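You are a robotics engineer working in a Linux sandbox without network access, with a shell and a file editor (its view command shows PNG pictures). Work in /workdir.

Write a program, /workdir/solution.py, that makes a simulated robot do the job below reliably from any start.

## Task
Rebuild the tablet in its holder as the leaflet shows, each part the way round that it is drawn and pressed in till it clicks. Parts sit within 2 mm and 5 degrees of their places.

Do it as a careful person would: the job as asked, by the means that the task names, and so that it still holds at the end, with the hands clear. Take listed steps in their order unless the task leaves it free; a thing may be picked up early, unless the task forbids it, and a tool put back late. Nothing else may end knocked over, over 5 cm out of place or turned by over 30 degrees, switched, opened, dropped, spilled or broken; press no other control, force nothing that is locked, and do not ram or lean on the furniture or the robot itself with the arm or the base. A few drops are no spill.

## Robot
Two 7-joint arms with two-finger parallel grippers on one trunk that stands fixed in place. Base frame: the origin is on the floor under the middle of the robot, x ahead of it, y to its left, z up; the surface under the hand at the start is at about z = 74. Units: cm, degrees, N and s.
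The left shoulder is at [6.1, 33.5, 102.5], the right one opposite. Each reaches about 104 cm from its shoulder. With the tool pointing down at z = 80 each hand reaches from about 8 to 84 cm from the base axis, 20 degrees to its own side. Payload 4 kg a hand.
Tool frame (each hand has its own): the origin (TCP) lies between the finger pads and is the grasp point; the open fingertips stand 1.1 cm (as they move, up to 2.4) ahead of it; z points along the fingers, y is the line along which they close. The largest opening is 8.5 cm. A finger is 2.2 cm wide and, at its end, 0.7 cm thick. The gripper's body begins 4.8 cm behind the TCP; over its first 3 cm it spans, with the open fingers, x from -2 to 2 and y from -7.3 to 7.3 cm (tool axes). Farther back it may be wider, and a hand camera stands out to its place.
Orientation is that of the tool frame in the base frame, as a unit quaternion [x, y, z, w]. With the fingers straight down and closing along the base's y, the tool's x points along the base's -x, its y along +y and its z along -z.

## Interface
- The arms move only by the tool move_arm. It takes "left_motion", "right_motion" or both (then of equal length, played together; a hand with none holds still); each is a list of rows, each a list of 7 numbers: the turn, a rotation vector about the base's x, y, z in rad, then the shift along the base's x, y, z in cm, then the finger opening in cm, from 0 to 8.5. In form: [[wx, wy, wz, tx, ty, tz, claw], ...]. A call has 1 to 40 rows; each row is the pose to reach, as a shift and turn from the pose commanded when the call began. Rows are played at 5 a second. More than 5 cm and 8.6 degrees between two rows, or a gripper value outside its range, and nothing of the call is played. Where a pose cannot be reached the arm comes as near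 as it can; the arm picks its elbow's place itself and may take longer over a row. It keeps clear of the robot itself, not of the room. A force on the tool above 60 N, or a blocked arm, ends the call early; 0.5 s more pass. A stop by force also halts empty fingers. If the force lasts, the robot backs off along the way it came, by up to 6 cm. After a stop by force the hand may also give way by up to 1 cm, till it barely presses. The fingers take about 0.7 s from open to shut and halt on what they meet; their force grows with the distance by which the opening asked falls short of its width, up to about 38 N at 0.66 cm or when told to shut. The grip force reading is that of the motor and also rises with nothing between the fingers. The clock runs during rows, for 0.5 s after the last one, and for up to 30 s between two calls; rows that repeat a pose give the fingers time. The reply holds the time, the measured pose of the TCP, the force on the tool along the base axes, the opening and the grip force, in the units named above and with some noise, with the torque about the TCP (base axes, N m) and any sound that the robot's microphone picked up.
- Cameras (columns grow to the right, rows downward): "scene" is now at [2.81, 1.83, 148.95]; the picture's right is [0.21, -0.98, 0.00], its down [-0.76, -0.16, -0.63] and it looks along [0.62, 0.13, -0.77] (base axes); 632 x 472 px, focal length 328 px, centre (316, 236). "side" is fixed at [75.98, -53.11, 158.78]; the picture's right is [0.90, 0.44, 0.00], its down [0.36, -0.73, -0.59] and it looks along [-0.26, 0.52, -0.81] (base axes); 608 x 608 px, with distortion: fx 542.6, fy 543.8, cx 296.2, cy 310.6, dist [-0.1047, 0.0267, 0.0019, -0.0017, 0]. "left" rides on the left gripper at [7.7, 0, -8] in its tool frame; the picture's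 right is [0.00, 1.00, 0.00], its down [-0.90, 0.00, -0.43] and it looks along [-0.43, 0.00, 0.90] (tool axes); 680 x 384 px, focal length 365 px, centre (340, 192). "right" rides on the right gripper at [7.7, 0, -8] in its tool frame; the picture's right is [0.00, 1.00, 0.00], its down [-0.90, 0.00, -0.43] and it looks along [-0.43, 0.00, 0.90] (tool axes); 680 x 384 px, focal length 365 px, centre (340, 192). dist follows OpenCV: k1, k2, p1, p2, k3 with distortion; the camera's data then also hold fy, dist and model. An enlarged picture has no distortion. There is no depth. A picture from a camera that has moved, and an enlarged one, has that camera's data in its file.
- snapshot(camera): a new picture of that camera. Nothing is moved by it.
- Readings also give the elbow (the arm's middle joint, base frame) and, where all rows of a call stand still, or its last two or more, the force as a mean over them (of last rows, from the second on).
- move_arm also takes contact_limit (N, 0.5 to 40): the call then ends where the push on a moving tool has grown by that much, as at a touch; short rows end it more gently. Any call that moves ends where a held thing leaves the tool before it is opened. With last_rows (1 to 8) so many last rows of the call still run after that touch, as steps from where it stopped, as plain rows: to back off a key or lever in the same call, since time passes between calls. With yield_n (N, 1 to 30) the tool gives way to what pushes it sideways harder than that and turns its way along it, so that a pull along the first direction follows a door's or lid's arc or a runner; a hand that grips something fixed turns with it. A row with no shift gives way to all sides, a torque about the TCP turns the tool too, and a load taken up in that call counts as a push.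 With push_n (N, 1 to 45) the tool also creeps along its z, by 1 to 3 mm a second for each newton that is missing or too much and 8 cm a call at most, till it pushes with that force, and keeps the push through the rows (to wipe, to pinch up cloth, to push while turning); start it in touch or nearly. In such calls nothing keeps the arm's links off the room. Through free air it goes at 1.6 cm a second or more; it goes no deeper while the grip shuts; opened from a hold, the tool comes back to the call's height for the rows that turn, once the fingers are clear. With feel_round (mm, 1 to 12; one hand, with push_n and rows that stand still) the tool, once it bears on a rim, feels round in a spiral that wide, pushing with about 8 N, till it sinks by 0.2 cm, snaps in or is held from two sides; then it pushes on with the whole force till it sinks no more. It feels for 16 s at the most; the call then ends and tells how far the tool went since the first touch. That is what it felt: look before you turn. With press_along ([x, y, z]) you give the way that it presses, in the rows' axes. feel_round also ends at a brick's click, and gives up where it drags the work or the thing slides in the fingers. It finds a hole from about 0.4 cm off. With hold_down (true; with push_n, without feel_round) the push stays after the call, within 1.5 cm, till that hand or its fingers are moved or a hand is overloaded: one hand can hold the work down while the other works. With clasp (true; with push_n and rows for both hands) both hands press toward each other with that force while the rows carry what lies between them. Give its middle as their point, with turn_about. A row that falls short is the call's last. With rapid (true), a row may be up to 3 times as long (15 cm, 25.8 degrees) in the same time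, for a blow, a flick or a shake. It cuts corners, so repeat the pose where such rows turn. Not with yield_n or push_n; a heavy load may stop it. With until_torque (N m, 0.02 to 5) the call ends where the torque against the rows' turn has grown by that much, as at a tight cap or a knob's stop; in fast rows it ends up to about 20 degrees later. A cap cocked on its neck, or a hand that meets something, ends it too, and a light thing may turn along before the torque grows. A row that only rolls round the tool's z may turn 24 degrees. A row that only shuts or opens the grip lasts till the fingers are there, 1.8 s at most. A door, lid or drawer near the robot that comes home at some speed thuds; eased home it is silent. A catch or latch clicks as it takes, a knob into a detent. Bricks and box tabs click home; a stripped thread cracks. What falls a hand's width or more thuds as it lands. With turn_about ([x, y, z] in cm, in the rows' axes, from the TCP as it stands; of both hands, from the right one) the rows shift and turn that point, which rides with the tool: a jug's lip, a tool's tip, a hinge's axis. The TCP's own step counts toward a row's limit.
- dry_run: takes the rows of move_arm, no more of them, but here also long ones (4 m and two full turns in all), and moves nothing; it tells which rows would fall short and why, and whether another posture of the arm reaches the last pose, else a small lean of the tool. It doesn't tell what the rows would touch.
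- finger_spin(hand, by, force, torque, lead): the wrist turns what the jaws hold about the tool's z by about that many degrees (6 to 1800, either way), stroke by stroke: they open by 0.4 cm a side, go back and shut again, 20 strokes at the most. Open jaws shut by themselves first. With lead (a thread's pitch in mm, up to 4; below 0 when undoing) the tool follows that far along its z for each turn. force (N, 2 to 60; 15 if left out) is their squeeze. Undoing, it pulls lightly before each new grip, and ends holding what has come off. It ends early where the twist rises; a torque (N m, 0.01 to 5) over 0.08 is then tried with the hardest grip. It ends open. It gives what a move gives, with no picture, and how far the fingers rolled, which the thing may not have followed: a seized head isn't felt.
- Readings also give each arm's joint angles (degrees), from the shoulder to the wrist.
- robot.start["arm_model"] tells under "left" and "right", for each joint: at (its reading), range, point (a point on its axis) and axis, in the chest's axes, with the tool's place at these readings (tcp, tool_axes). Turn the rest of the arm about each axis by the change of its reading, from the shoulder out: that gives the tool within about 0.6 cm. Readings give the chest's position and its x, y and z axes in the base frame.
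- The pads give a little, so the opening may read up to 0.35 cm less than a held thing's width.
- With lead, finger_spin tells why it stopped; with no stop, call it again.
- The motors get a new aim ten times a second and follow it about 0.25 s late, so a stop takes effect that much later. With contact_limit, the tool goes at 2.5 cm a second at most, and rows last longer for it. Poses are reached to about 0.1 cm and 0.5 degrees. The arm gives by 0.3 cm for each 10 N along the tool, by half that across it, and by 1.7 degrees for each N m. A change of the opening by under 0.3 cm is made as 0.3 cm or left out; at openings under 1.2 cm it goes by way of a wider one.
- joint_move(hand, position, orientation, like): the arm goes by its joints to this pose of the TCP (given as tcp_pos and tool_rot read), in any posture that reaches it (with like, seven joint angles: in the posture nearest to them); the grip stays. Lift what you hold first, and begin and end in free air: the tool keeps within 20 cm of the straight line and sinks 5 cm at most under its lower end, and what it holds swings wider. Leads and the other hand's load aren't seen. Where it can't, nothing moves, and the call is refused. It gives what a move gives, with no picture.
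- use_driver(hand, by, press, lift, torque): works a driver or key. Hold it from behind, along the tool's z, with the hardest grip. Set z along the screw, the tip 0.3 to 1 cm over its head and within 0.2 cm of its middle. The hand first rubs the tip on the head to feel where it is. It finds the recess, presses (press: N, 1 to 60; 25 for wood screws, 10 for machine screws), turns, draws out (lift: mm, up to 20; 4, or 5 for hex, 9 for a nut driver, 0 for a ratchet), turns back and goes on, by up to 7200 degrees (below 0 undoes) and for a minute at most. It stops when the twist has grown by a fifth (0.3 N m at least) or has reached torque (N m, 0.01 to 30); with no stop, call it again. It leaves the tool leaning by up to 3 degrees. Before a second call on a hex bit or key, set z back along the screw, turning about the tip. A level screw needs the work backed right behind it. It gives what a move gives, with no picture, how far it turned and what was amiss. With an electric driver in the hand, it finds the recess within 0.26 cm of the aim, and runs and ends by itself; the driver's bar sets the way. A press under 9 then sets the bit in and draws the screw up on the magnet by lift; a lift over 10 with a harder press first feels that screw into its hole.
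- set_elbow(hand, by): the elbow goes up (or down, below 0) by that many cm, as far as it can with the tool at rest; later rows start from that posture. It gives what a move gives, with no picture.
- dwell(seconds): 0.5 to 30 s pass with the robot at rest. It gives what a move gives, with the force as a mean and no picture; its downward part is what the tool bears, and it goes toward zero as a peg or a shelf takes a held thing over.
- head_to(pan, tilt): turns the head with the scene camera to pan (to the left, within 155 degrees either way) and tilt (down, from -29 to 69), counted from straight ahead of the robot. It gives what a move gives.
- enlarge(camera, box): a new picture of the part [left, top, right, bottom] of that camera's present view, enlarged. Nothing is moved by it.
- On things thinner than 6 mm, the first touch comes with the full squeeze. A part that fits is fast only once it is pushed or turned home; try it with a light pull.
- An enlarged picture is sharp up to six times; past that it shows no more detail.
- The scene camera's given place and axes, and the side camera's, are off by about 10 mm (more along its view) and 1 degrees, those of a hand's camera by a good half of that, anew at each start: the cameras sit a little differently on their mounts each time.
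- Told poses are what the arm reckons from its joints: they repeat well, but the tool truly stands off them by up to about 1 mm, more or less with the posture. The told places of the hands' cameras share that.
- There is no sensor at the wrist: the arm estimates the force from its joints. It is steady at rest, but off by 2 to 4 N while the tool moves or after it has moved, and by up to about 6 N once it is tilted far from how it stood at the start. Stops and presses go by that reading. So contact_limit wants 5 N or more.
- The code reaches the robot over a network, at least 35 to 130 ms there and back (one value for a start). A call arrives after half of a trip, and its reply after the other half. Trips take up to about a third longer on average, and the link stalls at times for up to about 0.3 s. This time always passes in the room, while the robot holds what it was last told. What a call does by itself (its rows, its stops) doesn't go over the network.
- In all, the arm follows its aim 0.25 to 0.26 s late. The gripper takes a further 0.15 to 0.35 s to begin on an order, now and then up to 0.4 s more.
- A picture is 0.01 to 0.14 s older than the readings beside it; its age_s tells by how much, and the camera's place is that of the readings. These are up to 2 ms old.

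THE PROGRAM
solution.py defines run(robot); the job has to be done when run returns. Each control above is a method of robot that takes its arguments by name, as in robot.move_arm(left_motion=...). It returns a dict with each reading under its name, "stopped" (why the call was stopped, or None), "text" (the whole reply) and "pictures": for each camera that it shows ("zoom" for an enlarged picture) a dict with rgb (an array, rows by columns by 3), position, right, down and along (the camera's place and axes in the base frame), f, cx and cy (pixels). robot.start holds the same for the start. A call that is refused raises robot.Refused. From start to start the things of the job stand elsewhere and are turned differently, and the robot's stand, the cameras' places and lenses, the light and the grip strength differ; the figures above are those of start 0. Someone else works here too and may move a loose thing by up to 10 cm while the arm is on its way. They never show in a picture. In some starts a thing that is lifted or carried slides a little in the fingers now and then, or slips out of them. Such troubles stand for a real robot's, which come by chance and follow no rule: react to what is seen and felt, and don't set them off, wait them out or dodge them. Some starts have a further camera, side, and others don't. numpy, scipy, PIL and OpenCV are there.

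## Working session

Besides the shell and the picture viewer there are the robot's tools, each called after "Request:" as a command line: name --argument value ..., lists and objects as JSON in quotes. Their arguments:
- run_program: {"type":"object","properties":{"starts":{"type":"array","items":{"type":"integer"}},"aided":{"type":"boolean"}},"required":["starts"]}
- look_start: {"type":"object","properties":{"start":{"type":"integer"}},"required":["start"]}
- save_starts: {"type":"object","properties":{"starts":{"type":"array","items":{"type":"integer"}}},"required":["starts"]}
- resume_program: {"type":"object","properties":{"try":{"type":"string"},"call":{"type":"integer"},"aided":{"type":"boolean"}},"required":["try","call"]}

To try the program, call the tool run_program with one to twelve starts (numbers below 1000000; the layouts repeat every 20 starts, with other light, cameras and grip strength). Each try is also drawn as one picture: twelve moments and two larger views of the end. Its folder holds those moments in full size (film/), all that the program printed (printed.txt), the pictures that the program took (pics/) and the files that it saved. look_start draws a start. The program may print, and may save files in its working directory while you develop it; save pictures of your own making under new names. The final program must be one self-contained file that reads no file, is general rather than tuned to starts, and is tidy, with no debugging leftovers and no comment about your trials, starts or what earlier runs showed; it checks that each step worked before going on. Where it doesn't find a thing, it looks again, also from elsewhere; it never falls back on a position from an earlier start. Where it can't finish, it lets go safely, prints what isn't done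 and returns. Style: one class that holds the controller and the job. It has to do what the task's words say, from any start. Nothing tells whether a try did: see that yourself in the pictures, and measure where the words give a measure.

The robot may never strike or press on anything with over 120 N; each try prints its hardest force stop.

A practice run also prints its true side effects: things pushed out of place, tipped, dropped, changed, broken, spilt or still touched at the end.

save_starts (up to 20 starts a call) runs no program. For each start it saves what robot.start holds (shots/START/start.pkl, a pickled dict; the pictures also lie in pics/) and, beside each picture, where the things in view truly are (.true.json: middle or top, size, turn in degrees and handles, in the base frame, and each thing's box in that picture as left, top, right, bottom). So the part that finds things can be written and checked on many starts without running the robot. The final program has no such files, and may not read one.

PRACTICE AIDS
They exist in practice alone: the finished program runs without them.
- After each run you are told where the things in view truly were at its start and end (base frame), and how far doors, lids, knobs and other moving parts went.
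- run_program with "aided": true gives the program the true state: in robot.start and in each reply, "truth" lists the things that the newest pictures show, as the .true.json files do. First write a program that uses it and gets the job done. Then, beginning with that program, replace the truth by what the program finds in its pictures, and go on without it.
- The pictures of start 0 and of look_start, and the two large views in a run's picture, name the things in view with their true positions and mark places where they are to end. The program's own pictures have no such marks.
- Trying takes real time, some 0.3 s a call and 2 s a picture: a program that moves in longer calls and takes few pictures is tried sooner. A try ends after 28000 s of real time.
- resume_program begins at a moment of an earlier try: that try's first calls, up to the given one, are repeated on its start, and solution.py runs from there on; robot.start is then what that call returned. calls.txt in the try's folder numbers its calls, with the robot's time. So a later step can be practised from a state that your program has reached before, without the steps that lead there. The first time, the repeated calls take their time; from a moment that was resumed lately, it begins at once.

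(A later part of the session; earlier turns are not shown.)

```bash
cd /workdir && sed -n 1,440p src/c_job.py
```

```text
# ---------------------------------------------------------------- the robot

DOWN = turn(y=180)
SIDEWAYS = turn(x=-90) @ turn(z=180)  # the fingers point along v and close upright
SHOULDER, WRIST = np.array([6.1, 33.5, 102.5]), 31.0
EASY_REACH, FULL_REACH = 72.0, 73.35   # from the shoulder to the wrist
HOME_JOINTS = [-30, 20, -25, 105, 12, 58, 70]
CORNER = 1.08                          # from a fingertip's middle to its corners
HOVER, CARRY = 4.5, 1.6                # heights for looking and for carrying
CAMERA_OVER, CAMERA_UNDER = 62, -52    # the steepest leans that keep a hand off the table
ATTEMPTS = 14


def tip(width):
    """How far the fingertips stand ahead of the TCP at an opening."""
    return 2.4 - 5.715 + np.sqrt(5.715 ** 2 - ((width - 1.4) / 2) ** 2)


def tips_at(lean, width, offset):
    """A leaning tool pose with the fingertips' lowest corner at the origin's height, `offset` beside it."""
    side = 1 if lean >= 0 else -1
    return shift(side * offset) @ turn(y=lean) @ DOWN @ shift(side * CORNER, 0, -tip(width))


def lowest(tool, width):
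    """The height of the fingertips' lowest point."""
    corners = [(x * CORNER, y * (width / 2 + 0.3), tip(width)) for x in (-1, 1) for y in (-1, 1)]
    return carry_points(tool, corners)[:, 2].min()


def grip_on(thing, axis, flip, lean, low, roll=0):
    """The tool's pose, in a part's frame, for gripping it across an axis, and the part's width there."""
    width, slope = 2 * thing.half["uv".index(axis)], np.tan(np.radians(max(abs(lean), 1)))
    pose = turn(z=flip + 90 * (axis == "u")) @ shift(z=low - width / 2 * np.sin(np.radians(abs(roll)))) @ turn(x=roll)
    return pose @ tips_at(lean, width, min(CORNER, 0.15 * (1 / slope - slope))), width


def cost_of(*plans):
    return sum(np.inf if plan is None else plan.cost for plan in plans)


class Setback(Exception):
    """A step went wrong; it may be tried again."""


class Rebuild:
    """The controller of both arms, and the job."""

    def __init__(self, robot):
        self.robot, self.reply = robot, robot.dwell(seconds=0.5)
        self.hands = [self.new_hand("left", 1), self.new_hand("right", -1)]
        self.poses = {}        # the tablet, and the parts that are in it
        self.loose = {step[0].name: [] for step in STEPS}  # where the other parts were seen lying
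        self.holder = None     # the tablet's pose at the start
        self.done = []         # the steps that are finished
        self.clicks = 0        # parts heard to click in, less those heard to pop out
        self.work = self.new_work()

    @staticmethod
    def new_work():
        """What is known about the step in hand."""
        return Record(last_seen=None,  # where its part was lost sight of
                      before=None,     # the table as it looked before that part was touched
                      fetches=0,       # how often the part has had to be fetched anew
                      stuck=False,     # whether drawing it into its place has failed
                      popped=False)    # whether any part has popped out

    def new_hand(self, name, side):
        hand = Record(name=name, side=side, shoulder=SHOULDER * [1, side, 1], claw=8.5, eye=np.eye(4),
                      floor=76.0, parked=False, held=None)
        hand.aim, hand.plain = self.tool(hand), self.robot.snapshot(camera=name)["pictures"][name]
        hand.mount = inverse(hand.aim) @ self.told_camera(hand.plain)
        return hand

    # ------------------------------------------------------------ moving

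    def tool(self, hand):
        pose = shift(*self.reply[hand.name + "_tcp_pos"])
        pose[:3, :3] = Rotation.from_quat(self.reply[hand.name + "_tool_rot"]).as_matrix()
        return pose

    def width(self, hand):
        return self.reply[hand.name + "_grip_width"]

    def force(self, hand):
        return np.array(self.reply[hand.name + "_force"])

    def holds(self, hand):
        return self.reply[hand.name + "_grip_force"] > 4 and self.width(hand) > hand.claw + 0.1

    @staticmethod
    def posture(hand, pose):
        """A tool pose as position, swing from straight down and spin, and the spin as the wrist has it."""
        axis = np.cross([0, 0, -1], pose[:3, 2])
        swing = axis * np.degrees(np.arccos(np.clip(-pose[2, 2], -1, 1))) / max(norm(axis), 1e-9)
        arm = pose[:3, 3] - WRIST * pose[:3, 2] - hand.shoulder
        bearing = np.degrees(np.arctan2(arm[1], arm[0]))
        wrist = (hand.side * (yaw_of(turn(*-swing) @ pose @ DOWN) - bearing) + 25) % 360 - 25
        return np.r_[pose[:3, 3], swing, bearing + hand.side * wrist], wrist

    @staticmethod
    def stretch(hand, pose):
        return norm(pose[:3, 3] - WRIST * pose[:3, 2] - hand.shoulder)

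    def reaches(self, hand, pose, reach=EASY_REACH):
        return self.stretch(hand, pose) <= reach and 5 <= self.posture(hand, pose)[1] <= 305

    def listen(self, reply):
        for line in reply["text"].splitlines():
            if line.startswith("heard"):
                self.clicks += line.count("snap") - line.count("pop")
                self.work.popped |= "pop" in line
        return reply

    def play(self, hand, rows, **options):
        """Plays (pose, opening) rows. The pose last commanded is kept in hand.aim."""
        hand.parked = False
        for first in range(0, len(rows), 40):
            motion = [[*Rotation.from_matrix((pose @ inverse(hand.aim))[:3, :3]).as_rotvec().tolist(),
                       *(pose[:3, 3] - hand.aim[:3, 3]).tolist(), float(np.clip(claw, 0, 8.5))]
                      for pose, claw in rows[first:first + 40]]
            self.reply = self.listen(self.robot.move_arm(**{hand.name + "_motion": motion}, **options))
            hand.aim, hand.claw = rows[first:first + 40][-1]
            miss = to_vector(inverse(hand.aim) @ self.tool(hand))
            astray = (norm(miss[:3]) > 1 or norm(miss[3:]) > 3) and norm(self.force(hand)) < 4
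            if self.reply["stopped"] or astray or "short" in self.reply["text"]:
                hand.aim = self.tool(hand)
                raise Setback(f"the {hand.name} arm stopped: {self.reply['stopped'] or 'out of reach'}")

    def path(self, hand, start, *targets, pace=4.0, claw=None):
        """Rows that lead straight from a pose through the targets."""
        rows, here = [], self.posture(hand, start)[0]
        for target in targets:
            way = self.posture(hand, target)[0] - here
            count = int(max(norm(way[:3]) / pace, np.hypot(norm(way[3:6]), way[6]) / 7.5)) + 1
            for k in range(1, count + 1):
                at = here + way * k / count
                rows.append((from_vector(at[:6]) @ turn(z=at[6]) @ DOWN, hand.claw if claw is None else claw))
            here = here + way
        return rows

    def move(self, hand, *targets, pace=4.0, claw=None, rest=1, **options):
        rows = self.path(hand, hand.aim, *targets, pace=pace, claw=claw)
        self.play(hand, rows + rows[-1:] * rest, **options)

    def feel(self, hand, target, limit=7):
        """Moves gently to a pose or till the hand meets something. Gives whether it got there."""
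        with suppress(Setback):
            self.move(hand, target, pace=0.35, contact_limit=limit)
            return True
        return False

    def travel(self, hand, target, claw=None):
        """Takes an empty hand to a pose: up first, across, then down."""
        for other in self.hands:
            if other is not hand and other.held is None:
                self.park(other)
        if np.allclose(hand.aim, target, atol=0.003) and claw in (None, hand.claw):
            return
        safe = hand.floor + HOVER + 2
        up, down = ([shift(z=safe - pose[2, 3]) @ pose] if pose[2, 3] < safe - 1 else [] for pose in (hand.aim, target))
        rows = self.path(hand, hand.aim, *up) + self.path(hand, *(up or [hand.aim]), *down, target, claw=claw)
        self.play(hand, rows + rows[-1:])

    def lift(self, hand):
        """Raises an empty hand from what it touches, gently at first; a stop on the way does not end that."""
        start = shift(z=max(0, self.tool(hand)[2, 3] - hand.aim[2, 3])) @ hand.aim
        for _ in range(3):
            with suppress(Setback):
                rows = self.path(hand, hand.aim, shift(z=0.8) @ start, pace=0.4)
                rows += self.path(hand, shift(z=0.8) @ start, shift(z=HOVER) @ start)
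                return self.play(hand, rows + rows[-1:])

    def park(self, hand):
        """Takes a hand up and aside, into a posture with room for its wrist either way."""
        if hand.parked:
            return
        home = shift(40, 44 * hand.side, 102) @ turn(z=90 * hand.side) @ DOWN
        if hand.aim[2, 3] < 96:
            aside = shift(48, 28 * hand.side, 100) @ shift(*-hand.aim[:3, 3]) @ hand.aim
            with suppress(Setback):
                self.move(hand, shift(z=3) @ hand.aim, home if hand.aim[2, 2] < -0.8 else aside)
        self.reply = self.listen(self.robot.joint_move(
            hand=hand.name, position=home[:3, 3].tolist(), like=HOME_JOINTS,
            orientation=Rotation.from_matrix(home[:3, :3]).as_quat().tolist()))
        hand.aim, hand.parked = home, True

    def leaned(self, hand, pose, pivot, least=0):
        """The pose, tipped about a point towards the shoulder just so far that the arm reaches it."""
        away = np.r_[pivot[:2] - hand.shoulder[:2], 0]
        axis = np.cross(away, [0, 0, 1]) / norm(away)
        for angle in range(least, 62, 2):
            tipped = shift(*pivot) @ turn(*axis * angle) @ shift(*-pivot) @ pose
            if self.reaches(hand, tipped):
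                return tipped
        raise Setback("a place is out of reach")

    def nearer_hand(self, place):
        return min(self.hands, key=lambda hand: norm(place - hand.shoulder))

    # ------------------------------------------------------------ looking

    @staticmethod
    def told_camera(picture):
        pose = shift(*picture["position"])
        axes = np.array([picture["right"], picture["down"], picture["along"]]).T
        pose[:3, :3] = Rotation.from_matrix(axes).as_matrix()
        return pose

    def look(self, hand, thing=None, pose=None, margin=0.6):
        """A picture from a hand's camera, enlarged on a thing if one is given, with the fingers masked."""
        if thing is None:
            picture = self.listen(self.robot.snapshot(camera=hand.name))["pictures"][hand.name]
        else:
            plain = hand.plain
            size = np.array(plain["rgb"].shape[1::-1], float)
            whole = Record(pose=self.tool(hand) @ hand.mount @ hand.eye, f=plain["f"], centre=size / 2)
            pixels = np.clip(project(whole, carry_points(pose, corners_of(thing, margin))), 0, size)
            half = size / 2 * np.clip(max(np.ptp(pixels, axis=0) / size), 1 / 6, 1)
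            middle = np.clip((pixels.min(0) + pixels.max(0)) / 2, half, size - half)
            frame = np.r_[middle - half, middle + half].tolist()
            picture = self.listen(self.robot.enlarge(camera=hand.name, box=frame))["pictures"]["zoom"]
        tool = self.told_camera(picture) @ inverse(hand.mount)
        tool[:3, 3] = self.reply[hand.name + "_tcp_pos"]
        view = Record(rgb=np.asarray(picture["rgb"], np.float32), tool=tool, pose=tool @ hand.mount @ hand.eye,
                      f=picture["f"], centre=np.array([picture["cx"], picture["cy"]]))
        view.clear = np.pad(np.ones(np.subtract(view.rgb.shape[:2], 8), np.float32), 4)
        gap = max(self.width(hand), 0) / 2
        for side in (-1, 1):
            hide(view, tool, [(x * wide, side * y, tip(2 * gap) + 0.1 - back) for x in (-1, 1)
                              for back, wide, thick in ((0, 1.2, 0.9), (3.7, 1.3, 1.7), (7.0, 1.5, 3.0))
                              for y in (gap - 0.05, gap + thick)])
        return view

    def above(self, hand, place, distance, spin=180, lean=0):
        """A tool pose with the camera over a place."""
        camera = hand.mount @ hand.eye
        pose = (shift(*place) @ turn(z=hand.side * spin) @ DOWN
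                @ shift(*-camera[:3, 3] + distance * np.array([0.25, 0, -0.97])))
        return self.leaned(hand, pose, place, lean)

    def view_from_above(self, hand, place, distance, spin=180, lean=0):
        """Brings a hand's camera over a place, and takes a picture."""
        self.travel(hand, self.above(hand, place, distance, spin, lean), claw=8.5)
        return self.look(hand)

    # ------------------------------------------------------------ the tablet and the cameras

    def find_tablet(self):
        for place in np.array([(60, 6, 76), (60, 24, 76), (60, -16, 76), (46, 4, 76)], float):
            view = self.view_from_above(self.nearer_hand(place), place, 36)
            score, pose = search([view], TABLET.shapes, place, 22)[0]
            if score > 0.4:
                self.poses[TABLET.name] = pose
                return
        raise Setback("the tablet is not to be seen")

    def calibrate(self, hand):
        """Finds how a hand's camera really sits, from views of the empty tablet and a touch of its floor."""
        sightings, tablet = [], self.poses[TABLET.name]
        for spin, lean in ((180, 0), (250, 0), (180, 24), (100, 0), (30, 0)):
            view = self.view_from_above(hand, tablet[:3, 3], 22, spin, lean)
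            guess = search([view], TABLET.shapes, tablet[:3, 3], 4)[0][1]
            fits = [fit([view], TABLET.edges, at_height(view, guess, guess[2, 3] + rise), 0.5, [1, 1, 1, 1, 1, 2])
                    for rise in np.arange(-2, 2.1, 0.5)]
            pose, match = max(fits, key=lambda entry: entry[1])
            if match > 0.5:
                sightings.append((view.tool @ hand.mount, inverse(view.pose) @ pose))
                tablet = self.solve_eye(hand, sightings, tablet)
        if len(sightings) < 3:
            raise Setback("the tablet's marks are not to be seen")
        touch = self.pressing_pose(hand, tablet @ shift(-3.1 * hand.side, -2.5), 0.5)
        self.travel(hand, shift(z=1) @ touch, claw=0.5)
        self.move(hand, shift(z=-0.6) @ touch, pace=0.25)
        felt = tablet[2, 3] + self.tool(hand)[2, 3] - touch[2, 3]
        if felt - tablet[2, 3] < -0.45:
            felt = None
        self.move(hand, shift(z=HOVER) @ touch)
        self.poses[TABLET.name] = self.holder = self.solve_eye(hand, sightings, tablet, felt)
        hand.floor = self.holder[2, 3]

    @staticmethod
    def solve_eye(hand, sightings, tablet, floor=None):
        def misfit(values):
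            eye, pose = from_vector(values[:6]), shift(*values[6:9]) @ turn(z=values[9])
            errors = [to_vector(inverse(pose) @ told @ eye @ seen) / [0.04, 0.04, 0.05, 0.2, 0.2, 0.07]
                      for told, seen in sightings]
            return np.r_[np.ravel(errors), values[:6], 0 if floor is None else (values[8] - floor) / 0.01]

        values = least_squares(misfit, np.r_[to_vector(hand.eye), tablet[:3, 3], yaw_of(tablet)], loss="soft_l1").x
        hand.eye = from_vector(values[:6])
        return shift(*values[6:9]) @ turn(z=values[9])

    def refresh(self, hand, base, thing=None, pose=None):
        """Notes where a base is, as this hand sees it in its present posture, past a part at a pose."""
        edges, known = base.edges, self.poses[base.name]
        if base is BOARD:  # the shields hide too much of it
            inside = inverse(self.poses[TABLET.name]) @ known
            self.poses[base.name] = self.refresh(hand, TABLET, thing, pose) @ inside
            return self.poses[base.name]
        for other, into, seat in self.done:
            if into is base:
                edges = edges[outside(other.shapes[0], edges[:, :2] - seat[:2, 3]) > 0.1]
        view = self.look(hand, base, known)
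        if thing is not None:
            hide(view, pose, corners_of(thing, 0.15))
        known = levelled(known, hand.floor + (STEPS[-3][2][2, 3] if base is COVER else 0))
        seen, match = max((fit([view], edges, known, reach, [0.3, 0.3, 0.04, 0, 0, 0.3]) for reach in (0.25, 0.8)),
                          key=lambda entry: entry[1])
        if match > 0.5:
            self.poses[base.name] = seen
        return self.poses[base.name]

    # ------------------------------------------------------------ finding parts

    def missing(self, thing):
        needed = sum(step[0] is thing for step in STEPS[len(self.done):])
        return needed - len(self.loose[thing.name])

    def as_drawn(self, thing, pose):
        """Of the poses in which a part looks the same, the first from the way it is drawn."""
        turned, slack = yaw_of(pose) - yaw_of(self.poses[TABLET.name]), min(thing.span, 90) / 2
        return pose @ turn(z=(turned + slack) % thing.span - slack - turned)

    def occupied(self, thing, place):
        """Whether a loose part is known to lie at a place, or a part of this kind has been fitted there."""
        known = [(other, pose) for other, _, _ in STEPS for pose in self.loose[other.name]]
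        known += [(other, self.poses[base.name] @ seat) for other, base, seat in self.done if other is thing]
        return any(outside(other.shapes[0], carry_points(inverse(pose), place)[:2]) < 0.1 for other, pose in known)

    def survey(self, place, things):
        """Looks round a place for things, and notes where they lie."""
        hand = self.nearer_hand(np.r_[place[:2], 76])
        place = np.r_[place[:2], hand.floor + (STAND if things == [COVER] else PEDESTAL)]
        wide = self.view_from_above(hand, place, 36 if things[0].half.max() > 3 else 32)
        for thing in things:
            for score, guess in search([wide], thing.shapes, place, 18, thing.span)[:4]:
                if score < 0.15 or not self.missing(thing):
                    break
                if self.occupied(thing, guess[:3, 3]):
                    continue
                view = self.look(hand, thing, guess, 1.0)
                fits = [fit([view], thing.edges, at_height(view, guess, height), 0.8, [1, 1, 0.1, 0, 0, 8])
                        for height in (place[2], hand.floor + MAT - thing.foot, hand.floor + 0.3 - thing.foot)]
                pose, match = max(fits, key=lambda entry: entry[1] + 0.08 * (entry is fits[0]))
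                if match > thing.likeness:
                    self.loose[thing.name].append(self.as_drawn(thing, pose))

    def survey_table(self):
        tablet = self.poses[TABLET.name]
        things = list({step[0].name: step[0] for step in STEPS if step[0] is not COVER}.values())
        for place, large in (((27, -1, 0), False), ((-27, 2, 0), True)):
            self.survey(carry_points(tablet, place), [t for t in things if (t.half.max() > 3) == large])

    def find(self, thing):
        """Where a part of this kind lies face up; looks for it if that is not known."""
        if self.work.last_seen is not None:
            self.survey(self.work.last_seen, [thing])
        side = -1 if thing.half.max() > 3 else 1
        places = [(28, 20), (34, 10), (28, 30)] if thing is COVER else []
        places += [(side * u, v) for u, v in ((27, -1), (34, 7), (34, -10), (18, -12), (18, 4), (0, -4), (0, -18),
                                              (46, -4), (-22, -4))]
        for u, v in places:
            if self.loose[thing.name]:
                break
            self.survey(carry_points(self.poses[TABLET.name], (u, v, 0)), [thing])
        if not self.loose[thing.name]:
            raise Setback("it is not to be seen")
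        self.work.last_seen = self.loose[thing.name][-1][:3, 3]
        return self.loose[thing.name].pop()

    def overview(self, start, end):
        """Takes a picture of the way from one place to another, to tell later what has changed there."""
        hand = self.nearer_hand(start)
        middle = np.r_[(start + end)[:2] / 2 - (3, 0), hand.floor]
        self.park(hand)  # coming from there, the arm casts the same shadow each time
        self.work.before = Record(hand=hand, middle=middle, start=start, view=self.view_from_above(hand, middle, 42))

    def trace(self, thing):
        """Finds a part that has gone astray by what has changed on the table. Gives how it lies, and its pose."""
        work, before = self.work, self.work.before
        self.park(before.hand)
        view = self.view_from_above(before.hand, before.middle, 42)
        patches = changes(before.view, view, before.middle[2] - 0.5)
        for patch in patches:
            patch.share = patch.area / np.prod(2 * thing.half)
            patch.vacated = norm((patch.place - before.start)[:2]) < 1
            patch.place = at_height(view, shift(*patch.place), self.ground(patch.place))[:3, 3]
        patches = sorted((patch for patch in patches if patch.share > 0.04), key=lambda patch: norm(
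            patch.place - work.last_seen) + 20 * patch.vacated + 40 * max(0, 0.5 - patch.share))
        spots = [(patch.place, max(0.9, patch.radius - thing.half.max())) for patch in patches[:3]]
        spots.append((np.r_[work.last_seen[:2], self.ground(work.last_seen)], 3.0))
        for place, radius in spots if any(patch.vacated for patch in patches) else spots[-1:] + spots[:-1]:
            found = self.recognise(thing, place, radius + 0.4 * norm(thing.half), view)
            if found is not None:
                work.last_seen = found[1][:3, 3]
                return found
        for patch in patches[:1]:
            if patch.share > 0.15 and not patch.vacated and not self.occupied(thing, patch.place):
                self.drag(patch.place)
                raise Setback("it lies so that it cannot be made out")
        return thing, self.find(thing)

    def in_tablet(self, place):
        return outside(TABLET.shapes[0], carry_points(inverse(self.poses[TABLET.name]), place)[:2]) < 0

    def ground(self, place):
        """About the height at which a part would lie at a place."""
        return (0.2 if self.in_tablet(place) else TABLE + 0.15) + self.holder[2, 3]

    def recognise(self, thing, place, radius, overview):
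        """Looks round a place for a part that may lie any way up. Gives how it lies and its pose, or None."""
        hand = self.nearer_hand(place)
        self.travel(hand, self.above(hand, place, 26, lean=12), claw=8.5)
        view, found = self.look(hand, thing, shift(*place), radius + 0.5 * norm(thing.half)), []
        for lie in lies_of(thing)[:1 if thing is COVER else None]:
            for score, guess in search([view], lie.shapes, place, radius, lie.span)[:2]:
                fits = [fit([view], lie.edges, at_height(view, guess, place[2] + rise), 0.4, [1, 1, 0.3, 6, 6, 4])
                        for rise in (0, 0.8, 1.6)]
                pose, match = max(fits, key=lambda entry: entry[1])
                face = carry_points(pose, floor_grid(lie.half, 8) + [0, 0, lie.height])
                new = 1 - sample(overview.same, project(overview, face)).mean()
                if lie is thing:
                    possible = match > 0.8 * thing.likeness and (new > 0.3 or not self.occupied(thing, pose[:3, 3]))
                else:  # a plain face is easily mistaken, as for the stand that the part came from
                    possible = new > 0.4 and norm(pose[:2, 3] - self.work.before.start[:2]) > 0.8
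                quality = score + match + 0.25 * (lie is thing)
                LOGREC(thing, lie, score, match, new, possible, pose)
                found.append((quality * possible, lie, self.as_drawn(lie, levelled(pose))))
        quality, lie, pose = max(found, key=lambda entry: entry[0])
        return (lie, pose) if quality > 1.15 else None

    def sight(self, hand, thing, pose, margin=1.0):
        """Looks at a part that should lie near a pose. Gives the picture, the part's pose and the match."""
        view = self.look(hand, thing, pose, margin)
        spread = [1, 1, 0.15, 0.7, 0.4, 3] if thing is COVER else [1, 1, 0, 0, 0, 5]
        fits = [fit([view], thing.edges, pose, 0.8 * margin, spread)]
        if fits[0][1] < thing.likeness:
```

```bash
cd /workdir && sed -n 441,879p src/c_job.py
```

```text
            view = self.look(hand, thing, pose, margin + 1.5)
            guess = self.as_drawn(thing, search([view], thing.shapes, pose[:3, 3], margin + 1, thing.span)[0][1])
            fits.append(fit([view], thing.edges, guess, 0.4, spread))
        pose, match = max(fits, key=lambda entry: entry[1])
        if match < 0.75 * thing.likeness:
            raise Setback("it does not lie where it should")
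        return view, pose

    def measure(self, hand, thing, pose, over, level=True):
        """A lying part's exact pose, from two pictures; the hand ends `over` it."""
        ways = [np.r_[(over[:3, :3] @ way)[:2], 0] for way in ((-6, 0, 0), (1, -6, 0), (1, 6, 0))]
        stands = [shift(*way) @ over for way in ways if norm(way) > 4]
        views, rays = [], []
        for stand in (min(stands, key=lambda stand: abs(self.stretch(hand, stand) - 50)), over):
            self.travel(hand, stand)
            view, pose = self.sight(hand, thing, pose)
            views.append(view)
            rays.append((pose[:3, 3] - view.pose[:3, 3], view.pose[:3, 3]))
        (first, start), (second, end) = rays
        far = np.linalg.lstsq(np.c_[second, -first], start - end, rcond=None)[0][0]
        pose[:3, 3] = end + far * second
        fits = [fit(views, thing.edges, pose, 0.15, [0.3, 0.3, 0.3, 0, 0, 2])]
        if not level:
            fits += [fit(views, thing.edges, pose @ turn(*tilt), 0.6, [0.5, 0.5, 0.5, 10, 10, 4])
                     for tilt in ((0, 0), (14, 0), (-14, 0), (0, 14), (0, -14))]
        pose, match = max(fits, key=lambda entry: entry[1] + 0.04 * (entry is fits[0]))
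        if match < 0.6 or tilt_of(pose) > 40 or not TABLE - 0.3 < pose[2, 3] + thing.foot - hand.floor < 2:
            raise Setback("it does not lie flat where it was seen")
        for height in hand.floor + np.array([PEDESTAL, MAT, TABLE]):
            if abs(pose[2, 3] - height) < 0.15 and tilt_of(pose) < 3:
                pose = at_height(views[-1], pose, (pose[2, 3] + height) / 2)
        return pose

    def free_spot(self, hand):
        """A bare spot of the table before the tablet that both hands reach."""
        spots = [self.poses[TABLET.name] @ shift(u, v, TABLE) for u in (-4, 0, 4) for v in (-12, -16)]
        view, costs = self.view_from_above(hand, spots[2][:3, 3], 28), []
        for spot in spots:
            colours = sample(softened(view, spot[:3, 3], 0.2), project(view, carry_points(spot, floor_grid((3, 3), 3))))
            far = max(self.stretch(each, shift(z=HOVER + 2.5) @ spot @ DOWN) for each in self.hands)
            costs.append(abs(colours - np.median(colours, axis=(0, 1))).max() + 10 * max(0, abs(far - 66) - 4))
        return spots[np.argmin(costs)]

    # ------------------------------------------------------------ handling parts

    def plan(self, thing, pose, goal, steepest, axes):
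        """The hand and grip that take a part from its pose to the goal with the least lean, or None."""
        plans = []
        low = thing.low if abs(pose[2, 3] - self.holder[2, 3] - PEDESTAL) < 0.4 else min(-0.06, thing.low + 0.2)
        for hand, axis, flip, lean, roll in itertools.product(
                self.hands, axes, (0, 180), range(-steepest, steepest + 1, 2), (0, -3, 3, -6, 6)):
            grip, width = grip_on(thing, axis, flip, lean, low - 0.003 * abs(lean), roll)
            ends = [shift(z=HOVER) @ end @ grip for end in (pose, goal)]
            stretch = max(self.stretch(hand, end) for end in ends)
            if stretch <= FULL_REACH and all(self.reaches(hand, end, FULL_REACH) for end in ends):
                wrists = [self.posture(hand, end)[1] for end in ends]
                cost = (max(lean, -2 * lean) + 8 * abs(roll) + 2 * hand.parked + 8 * max(0, stretch - EASY_REACH)
                        + 0.02 * abs(wrists[0] - wrists[1]) + 0.01 * abs(wrists[0] - 180)
                        + 0.03 * max(0, 30 - min(wrists), max(wrists) - 270))
                plans.append(Record(cost=cost, hand=hand, grip=grip, width=width))
        return min(plans, key=lambda plan: plan.cost, default=None)

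    def pick(self, thing, pose, plan):
        """Grips a lying part and lifts it."""
        if plan is None:
            raise Setback("it is out of reach")
        hand, over = plan.hand, shift(z=HOVER) @ pose @ plan.grip
        if over[2, 2] > -0.7:
            over = shift(z=2.5) @ pose @ plan.grip @ shift(z=-HOVER)
        self.travel(hand, over, claw=min(8.5, plan.width + 0.8))
        pose = self.measure(hand, thing, pose, over, tilt_of(pose) < 1)
        grasp, rise = pose @ plan.grip, shift(z=max(1.2, hand.floor + CARRY - pose[2, 3]))
        self.move(hand, rise @ grasp, rest=0)
        self.feel(hand, grasp, 9)
        if self.tool(hand)[2, 3] - grasp[2, 3] > thing.height - 0.12:
            raise Setback("there is no room for the fingers")
        self.move(hand, hand.aim, claw=plan.width - 0.3, rest=3)
        view = self.look(hand, thing, pose)
        squared = pose @ turn(z=yaw_of(inverse(pose) @ view.tool @ inverse(plan.grip)))
        pose, match = fit([view], thing.edges, squared, 0.3, [0.2, 0.2, 0, 0, 0, 0.1])
        if match < 0.5 or not self.holds(hand) or abs(self.width(hand) - plan.width) > 0.25:
            raise Setback("the grip missed it")
        hand.held = inverse(view.tool) @ pose
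        self.move(hand, rise @ grasp, pace=0.7, rest=0)

    def look_at_held(self, hand, thing):
        """Checks that a part is still held, and notes how."""
        if not self.holds(hand):
            raise Setback("it slipped out of the fingers")
        view = self.look(hand, thing, self.tool(hand) @ hand.held)
        pose, match = max((fit([view], thing.edges, view.tool @ hand.held, reach, [0.2, 0.2, 0, 0, 0, 0.1])
                           for reach in (0.4, 1.0)), key=lambda entry: entry[1])
        if match > 0.5:
            hand.held = inverse(view.tool) @ pose

    def set_down(self, hand, thing, goal, base=None):
        """Carries a held part over the goal, lowers it and lets go. With a base the goal is a place in that."""
        place = goal if base is None else self.poses[base.name] @ goal
        height = max(hand.floor, place[2, 3]) + CARRY
        self.move(hand, *[levelled(end, height) @ inverse(hand.held) for end in (hand.aim @ hand.held, place)],
                  pace=3.0, rest=2)
        self.look_at_held(hand, thing)
        ground = place[2, 3] + 0.03
        if base is not None:
            place = self.refresh(hand, base, thing, self.tool(hand) @ hand.held) @ goal
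            ground = self.poses[base.name][2, 3] + thing.clear
        target = place @ inverse(hand.held)
        target = shift(z=max(0, ground - lowest(target, self.width(hand)))) @ target
        self.move(hand, shift(z=0.5) @ target, pace=0.5, contact_limit=10)
        self.move(hand, target, pace=0.15)
        self.release(hand)
        return place

    def release(self, hand, opening=0.3):
        """Opens the fingers a little and lifts them."""
        if hand.held is not None:
            self.work.last_seen, hand.held = (hand.aim @ hand.held)[:3, 3], None
        with suppress(Setback):
            self.move(hand, hand.aim, claw=min(8.5, self.width(hand) + opening), rest=3)
        self.lift(hand)

    def bring(self, thing, pose, base, seat, axes):
        """Lays a part in its place, by way of the table if no one grip suits both ends. Gives the hand."""
        goal = shift(z=DETENT) @ seat
        place = self.poses[base.name] @ goal
        plan = self.plan(thing, pose, place, 16, axes) if axes in thing.across else None
        if cost_of(plan) > (99 if thing is BOARD else 20):
            spot = self.free_spot(self.nearer_hand(pose[:3, 3]))
            relays = [(self.plan(thing, pose, rest, 30, axes), self.plan(thing, rest, place, 30, thing.across), rest)
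                      for rest in (spot @ turn(z=yaw) for yaw in (0, 70, -70))]
            first, second, rest = min(relays, key=lambda relay: cost_of(*relay[:2]))
            if cost_of(first, second) + 10 < cost_of(plan):
                self.pick(thing, pose, first)
                pose, plan = self.set_down(first.hand, thing, rest), second
        self.pick(thing, pose, plan)
        self.set_down(plan.hand, thing, goal, base)
        return plan.hand

    # ------------------------------------------------------------ parts that have gone astray

    def drag(self, place):
        """Draws what lies at a place a little towards open ground."""
        tablet = self.poses[TABLET.name]
        u, v, _ = carry_points(inverse(tablet), place)
        ways = [(3.1 * np.sign(u) - u, -1.5 - v)] if self.in_tablet(place) else [(0, -1), (-u, -14 - v), (u, -0.1)]
        way = tablet[:2, :2] @ ways[self.work.fetches // 3 % len(ways)]
        self.work.fetches += 1
        self.draw(self.nearer_hand(place), levelled(tablet @ shift(u, v), place[2]), shift(*2.5 * way / norm(way)), 0)

    def tip_out(self, hand, thing, spot, lean):
        """Leans a hand far over, and lets the part that it holds topple on to a spot."""
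        pose = shift(*spot[:3, 3]) @ turn(z=180 * (lean > 0) - 25 * hand.side) @ tips_at(lean, self.width(hand), 0)
        foot = carry_points(pose @ hand.held, corners_of(thing, 0))[:, 2].min()
        pose = shift(z=0.1 + max(0, spot[2, 3] - foot)) @ pose
        height = max(hand.floor + 5, pose[2, 3] + 3)
        self.move(hand, *[shift(z=height - end[2, 3]) @ end for end in (hand.aim, pose)], pace=3.0)
        self.feel(hand, pose)
        self.release(hand, 1.2)

    def turn_over(self, thing, lie, pose, axis):
        """Topples a part that stands on an edge or lies face down, on a free spot."""
        spot = self.free_spot(self.nearer_hand(pose[:3, 3]))
        if lie.height > thing.height:
            plan = self.plan(lie, pose, spot, 16, axis)
            self.pick(lie, pose, plan)
            return self.tip_out(plan.hand, lie, spot, CAMERA_OVER)
        hand, across = max(self.hands, key=lambda each: norm(spot[:3, 3] - each.shoulder)), lie.across[0]
        spot = shift(*spot[:3, 3]) @ turn(z=-90 * (across == "u") - 25 * hand.side)
        plan = self.plan(lie, pose, spot, 30, axis)
        self.pick(lie, pose, plan)
        pose = self.set_down(plan.hand, lie, spot)
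        grip, width = grip_on(lie, across, 180, CAMERA_OVER, -0.08)
        to_end = max(0, lie.half["vu".index(across)] - 0.9) * grip[:2, 2] / norm(grip[:2, 2])
        self.pick(lie, pose, Record(hand=hand, grip=shift(*-to_end) @ grip, width=width))
        return self.tip_out(hand, lie, spot, CAMERA_UNDER)

    def fetch(self, thing, lie, pose, base, seat):
        """Lays a part that has gone astray in its place; tries another way each time. Gives the hand."""
        axes = [axis for axis in dict.fromkeys(lie.across + "uv") if lie.half["uv".index(axis)] < 4]
        axis = [axes[0], axes[-1], None][self.work.fetches % 3]
        if axis is None:
            self.drag(carry_points(pose, (0, 0, lie.height)))
            raise Setback("it had to be drawn clear")
        self.work.fetches, self.work.stuck = self.work.fetches + 1, False
        hand = self.nearer_hand(pose[:3, 3])
        pose = self.measure(hand, lie, pose, self.above(hand, pose[:3, 3], 18, lean=6) @ shift(3), level=False)
        if lie is thing:
            return self.bring(thing, pose, base, seat, axis)
        self.turn_over(thing, lie, pose, axis)
        self.work.fetches = 0
        raise Setback("it had to be turned over")

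    # ------------------------------------------------------------ pressing

    def pressing_pose(self, hand, spot, claw=0.0):
        """The pose in which a hand's fingertips touch a spot; spread ones stand side by side along u."""
        wrist = self.posture(hand, hand.aim)[1]
        poses = [(max(lean, -2 * lean) + 0.02 * abs(self.posture(hand, pose)[1] - wrist), pose)
                 for lean in range(-12, 41, 2) for spin in ((90, 270) if claw > 1 else (0, 90, 180, 270))
                 for pose in [spot @ turn(z=spin) @ tips_at(lean, claw, CORNER if lean == 0 else 0)]
                 if self.reaches(hand, shift(z=HOVER) @ pose)]
        if not poses:
            raise Setback("a place is out of reach")
        return min(poses, key=lambda entry: entry[0])[1]

    @staticmethod
    def dive(hand, depth):
        """The shift that presses straight down: the arm's give would else push outward."""
        inward = hand.shoulder[:2] - hand.aim[:2, 3]
        return shift(*0.2 * depth * inward / norm(inward), -depth)

    def draw(self, hand, spot, way, claw):
        """Sets the fingertips on what lies at a spot and draws that along."""
        touch = self.pressing_pose(hand, spot, claw)
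        self.travel(hand, shift(z=HOVER) @ touch, claw=claw)
        self.move(hand, shift(z=max(0.8, hand.floor + CARRY - spot[2, 3])) @ touch, pace=2)
        if not self.feel(hand, self.dive(hand, 0.35) @ touch, 8):
            self.move(hand, self.dive(hand, 0.25) @ hand.aim)
        with suppress(Setback):
            self.move(hand, way @ hand.aim, pace=0.12 + 0.05 * norm(to_vector(inverse(touch) @ way @ touch)[:3]),
                      rest=2, contact_limit=14)
        self.lift(hand)

    def hover(self, hand, thing, pose):
        """Takes a hand over a part, and so far back that its fingers do not hide the part."""
        claw = thing.spread * (thing is COVER)
        over = shift(z=HOVER + 2 * (thing is COVER)) @ self.pressing_pose(hand, levelled(pose) @ shift(z=thing.height), claw)
        corners = carry_points(inverse(over) @ pose, corners_of(thing, 0.3))
        hidden = np.max(1.2 - 0.61 * (corners[:, 2] - 2.5) - corners[:, 0]) * (claw == 0)
        self.travel(hand, self.leaned(hand, over @ shift(-np.clip(hidden, 0, 3)), pose[:3, 3]), claw=claw)

    def misfit(self, hand, thing, base, seat, pose):
        """Looks at a part near a pose. Gives its pose, its place, and how far it is off at its middle and in turn."""
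        place = (self.poses[base.name] if thing is COVER else self.refresh(hand, base, thing, pose)) @ seat
        pose = self.sight(hand, thing, levelled(pose, place[2, 3]), 2.0 if thing is COVER else 0.7)[1]
        error = to_vector(inverse(place) @ pose)
        return pose, place, norm(error[:2]), abs(error[5]) * (thing.span > 1)

    def square(self, hand, thing, base, seat, pose):
        """Draws a part that lies at or beside its place into that place. Gives the place."""
        top = shift(*thing.presses[0], thing.height)
        for attempt in range(5):
            self.hover(hand, thing, pose)
            pose, place, off, turned = self.misfit(hand, thing, base, seat, pose)
            slack = 0.12 + 0.03 * attempt
            if off < slack and turned < min(2.5 + 0.3 * attempt, np.degrees(slack / norm(thing.half))):
                return place
            goal = levelled(place, pose[2, 3]) if thing.span > 1 else shift(*(place - pose)[:2, 3]) @ pose
            self.draw(hand, levelled(pose) @ top, goal @ inverse(levelled(pose)), thing.spread)
            pose = place
        self.work.stuck = True
        raise Setback("it does not go into its place")

    def press(self, hand, spot):
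        """Presses on a spot with shut fingertips, harder and harder and giving way to the sides, till a click."""
        touch = self.pressing_pose(hand, spot)
        self.travel(hand, shift(z=HOVER) @ touch, claw=0)
        self.move(hand, shift(z=0.4) @ touch, pace=2, rest=2)
        rest, clicks, aim, load = self.force(hand), self.clicks, touch, np.zeros(3)
        with suppress(Setback):
            while self.clicks == clicks and load[2] < 46 and aim[2, 3] > touch[2, 3] - 3.5:
                give = load[:2] - np.clip(load[:2], -2, 2)
                aim = shift(*give / 40) @ self.dive(hand, 0.4) @ aim
                stir = [shift(x, y) @ aim for x, y in 0.2 * np.array([(1, 0), (0, 1), (-1, 0), (0, -1)]) if load[2] > 24]
                self.move(hand, aim, *stir, aim, pace=0.3, rest=0)
                load = self.force(hand) - rest
            self.move(hand, touch, pace=0.5, rest=0)
        self.lift(hand)

    def press_home(self, hand, thing, base, place):
        """Presses a part in; if one has popped out meanwhile, also those near it."""
        spots = [place @ shift(u + aside, v + aside, thing.height)
                 for (u, v), aside in zip(thing.presses * 3, (0, 0.15, -0.15))]
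        others = [self.poses[into.name] @ seat @ shift(*other.presses[0], other.height)
                  for other, into, seat in self.done if (base is COVER) == (COVER in (other, into))]
        others.sort(key=lambda spot: norm(spot[:3, 3] - place[:3, 3]))
        for spot in spots + others[:4] * (self.work.popped and thing is not COVER):
            if self.clicks <= len(self.done):
                self.press(hand, spot)
        if self.clicks <= len(self.done):
            raise Setback("it does not click in")

    # ------------------------------------------------------------ the back cover

    @staticmethod
    def hinged(cover, tilt):
        """A pose of the cover with its near edge raised about its far edge."""
        return cover @ shift(*FAR_EDGE) @ turn(x=-tilt) @ shift(*-FAR_EDGE)

    @staticmethod
    def under_edge(grip, pitch, width, back=0.0):
        """A grip on the cover's near edge, opened about its lower pad, drawn back and pitched about that edge."""
        return (shift(*NEAR_EDGE) @ turn(x=-pitch) @ shift(*-NEAR_EDGE) @ grip
                @ shift(0, (width - THICKNESS) / 2, tip(THICKNESS) - tip(width) - back))

    def pinch_cover(self, hand, cover):
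        """Slides a finger under the cover's near edge, shuts the grip and raises that edge."""
        grip = shift(*NEAR_EDGE) @ SIDEWAYS @ shift(0, THICKNESS / 2, 1.9 - tip(THICKNESS))
        ready = shift(z=-0.15) @ cover @ self.under_edge(grip, 34, 3.0)
        before = cover @ shift(y=-3.2) @ inverse(cover) @ ready
        self.travel(hand, before, claw=3.0)
        self.move(hand, ready, pace=0.8)
        self.play(hand, [(cover @ self.under_edge(grip, 34, width), width) for width in (2.8, 2.5, 2.2, 2.0, 2.0)])
        rows = []
        for share in np.linspace(0, 1, 13)[1:]:
            pitch = 34 * (1 - share)
            width = (THICKNESS + 1.9 * np.sin(np.radians(pitch))) / np.cos(np.radians(pitch))
            rows.append((self.hinged(cover, 16 * share) @ self.under_edge(grip, pitch, width), width - 0.4 if width > 1.6 else 0))
        self.play(hand, rows + rows[-1:] * 2)
        if abs(self.width(hand) - THICKNESS) > 0.25:
            raise Setback("the grip missed it")
        hand.held = inverse(grip)

    def carry_cover(self, hand, cover, seat):
        """Draws the cover back from the leaflet's side and takes it over the tablet."""
        height = cover[2, 3] + 1.5
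        back = levelled(shift(y=cover[1, 3] - seat[1, 3]) @ seat @ shift(y=-1), height)
        stations = [levelled(cover, height), shift(*back[:2, 3] - cover[:2, 3] + [3, 0]) @ levelled(cover, height), back]
        stations += [shift(y=share * (seat[1, 3] - back[1, 3])) @ back for share in (0.25, 0.5, 0.75, 1)]
        tools = [next(tool for tilt in range(16, 80, 4) for tool in [self.hinged(station, tilt) @ inverse(hand.held)]
                      if self.stretch(hand, tool) > 34 or tilt > 70) for station in stations]
        self.move(hand, *tools, pace=2.0, rest=0)
        self.move(hand, shift(z=0.8) @ self.hinged(seat, 13) @ inverse(hand.held), pace=1.0, rest=2)

    def lay_cover(self, hand, seat):
        """Sets the held cover's far edge on the tablet and lets its near edge slide off the finger."""
        other, expected = self.hands[0], self.tool(hand) @ hand.held
        self.view_from_above(other, expected[:3, 3], 30)
        view = self.look(other, COVER, expected, 2.0)
        pose, match = max((fit([view], COVER.edges, expected @ shift(y=slid), 1.0, [1, 1, 0.3, 3, 3, 3])
                           for slid in (0, 1.2)), key=lambda entry: entry[1])
        if match > 0.4:
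            hand.held = inverse(self.tool(hand)) @ pose
        grip = inverse(hand.held)
        depth = carry_points(grip, (0, 0, tip(THICKNESS)))[1] - NEAR_EDGE[1]
        self.move(hand, shift(z=0.05) @ self.hinged(seat, 13) @ grip, pace=0.2)
        hand.held, self.work.last_seen = None, seat[:3, 3]
        rows = [(self.hinged(seat, 13) @ self.under_edge(grip, 0, width), width) for width in (1.3, 1.9, 2.5, 3, 3)]
        for share in np.linspace(0, 1, 9)[1:]:
            rows.append((self.hinged(seat, 13 - 3.5 * share) @ self.under_edge(grip, 32 * share, 3), 3))
        for share in np.linspace(0, 1, 13)[1:]:
            rows.append((self.hinged(seat, 9.5 - 6 * share) @ self.under_edge(grip, 32 + 8 * share, 3, share * depth), 3))
        self.play(hand, rows)
        self.move(hand, seat @ shift(y=-1.5, z=0.2) @ inverse(seat) @ hand.aim, pace=0.3, rest=0)
        self.move(hand, shift(-2, 0, 8) @ hand.aim)

    def bring_cover(self, cover, seat):
        """Lays the cover on the tablet. Gives the hand that is nearer to it."""
        hand = self.hands[1]
        over = self.leaned(hand, cover @ shift(0, -3, 14) @ turn(z=270) @ DOWN, cover[:3, 3])
        cover = self.measure(hand, COVER, cover, over)
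        self.pinch_cover(hand, cover)
        self.carry_cover(hand, cover, seat)
        self.lay_cover(hand, seat)
        return self.nearer_hand(seat[:3, 3])

    # ------------------------------------------------------------ the job

    def lay_in(self, thing, base, seat):
        """Gets a part to its place from wherever it is. Gives the hand at work and roughly the part's pose."""
        place, fresh = self.poses[base.name] @ seat, self.work.before is None
        if fresh:
            lie, pose = thing, self.find(thing)
            self.overview(pose[:3, 3], place[:3, 3])
        else:
            lie, pose = self.trace(thing)
        error = to_vector(inverse(place) @ pose)
        near = norm(error[:2]) < 0.6 * thing.half.min() and abs(error[5]) * (thing.span > 1) < 20
        if lie is thing and near and (thing is COVER or not self.work.stuck):
            return self.nearer_hand(place[:3, 3]), pose
        if thing is COVER:
            hand = self.bring_cover(pose, place)
        else:
            hand = self.bring(thing, pose, base, seat, thing.across) if fresh else self.fetch(thing, lie, pose, base, seat)
        return hand, self.poses[base.name] @ seat

    def fit_part(self, thing, base, seat):
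        """One attempt at a step, from whatever state the last one left."""
        place = self.poses[base.name] @ seat
        hand = self.nearer_hand(place[:3, 3])
        if self.clicks <= len(self.done):
            hand, pose = self.lay_in(thing, base, seat)
            place = self.square(hand, thing, base, shift(z=DETENT) @ seat, levelled(pose, place[2, 3]))
            self.press_home(hand, thing, base, place)
        self.hover(hand, thing, place)
        pose, _, off, turned = self.misfit(hand, thing, base, seat, self.poses[base.name] @ seat)
        if off > 0.2 or turned > 5:
            self.clicks -= off > 0.5
            raise Setback("it does not sit right in its place")
        self.poses[thing.name] = pose

    def recover(self):
        """Puts down what is held and lifts the hands."""
        for hand in self.hands:
            if hand.held is not None and self.holds(hand):
                with suppress(Setback):
                    drop = hand.floor + TABLE - lowest(hand.aim, self.width(hand))
                    self.move(hand, shift(z=drop) @ hand.aim, pace=0.3, contact_limit=6)
            if not hand.parked:
                self.release(hand)

    def prepare(self):
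        for hand in self.hands:
            self.park(hand)
        self.find_tablet()
        for hand in self.hands:
            self.calibrate(hand)
        self.survey_table()

    def persist(self, name, task, *arguments):
        """Tries a task a few times. Gives whether it worked."""
        self.work = self.new_work()
        for _ in range(ATTEMPTS):
            try:
                task(*arguments)
                return True
            except (Setback, self.robot.Refused) as trouble:
                print(f"{name}: {trouble}")
                self.recover()
        return False

    def do_step(self, step):
        return self.persist(step[0].name, self.fit_part, *step)

    def run(self):
        if self.persist(TABLET.name, self.prepare):
            for step in STEPS:
                if not self.do_step(step):
                    break
                self.done.append(step)
        for hand in self.hands:
            with suppress(self.robot.Refused):
                self.park(hand)
        left = [step[0].name for step in STEPS[len(self.done):]]
        print("Not fitted: " + ", ".join(left) if left else "The tablet is rebuilt.")


def run(robot):
    Rebuild(robot).run()
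```

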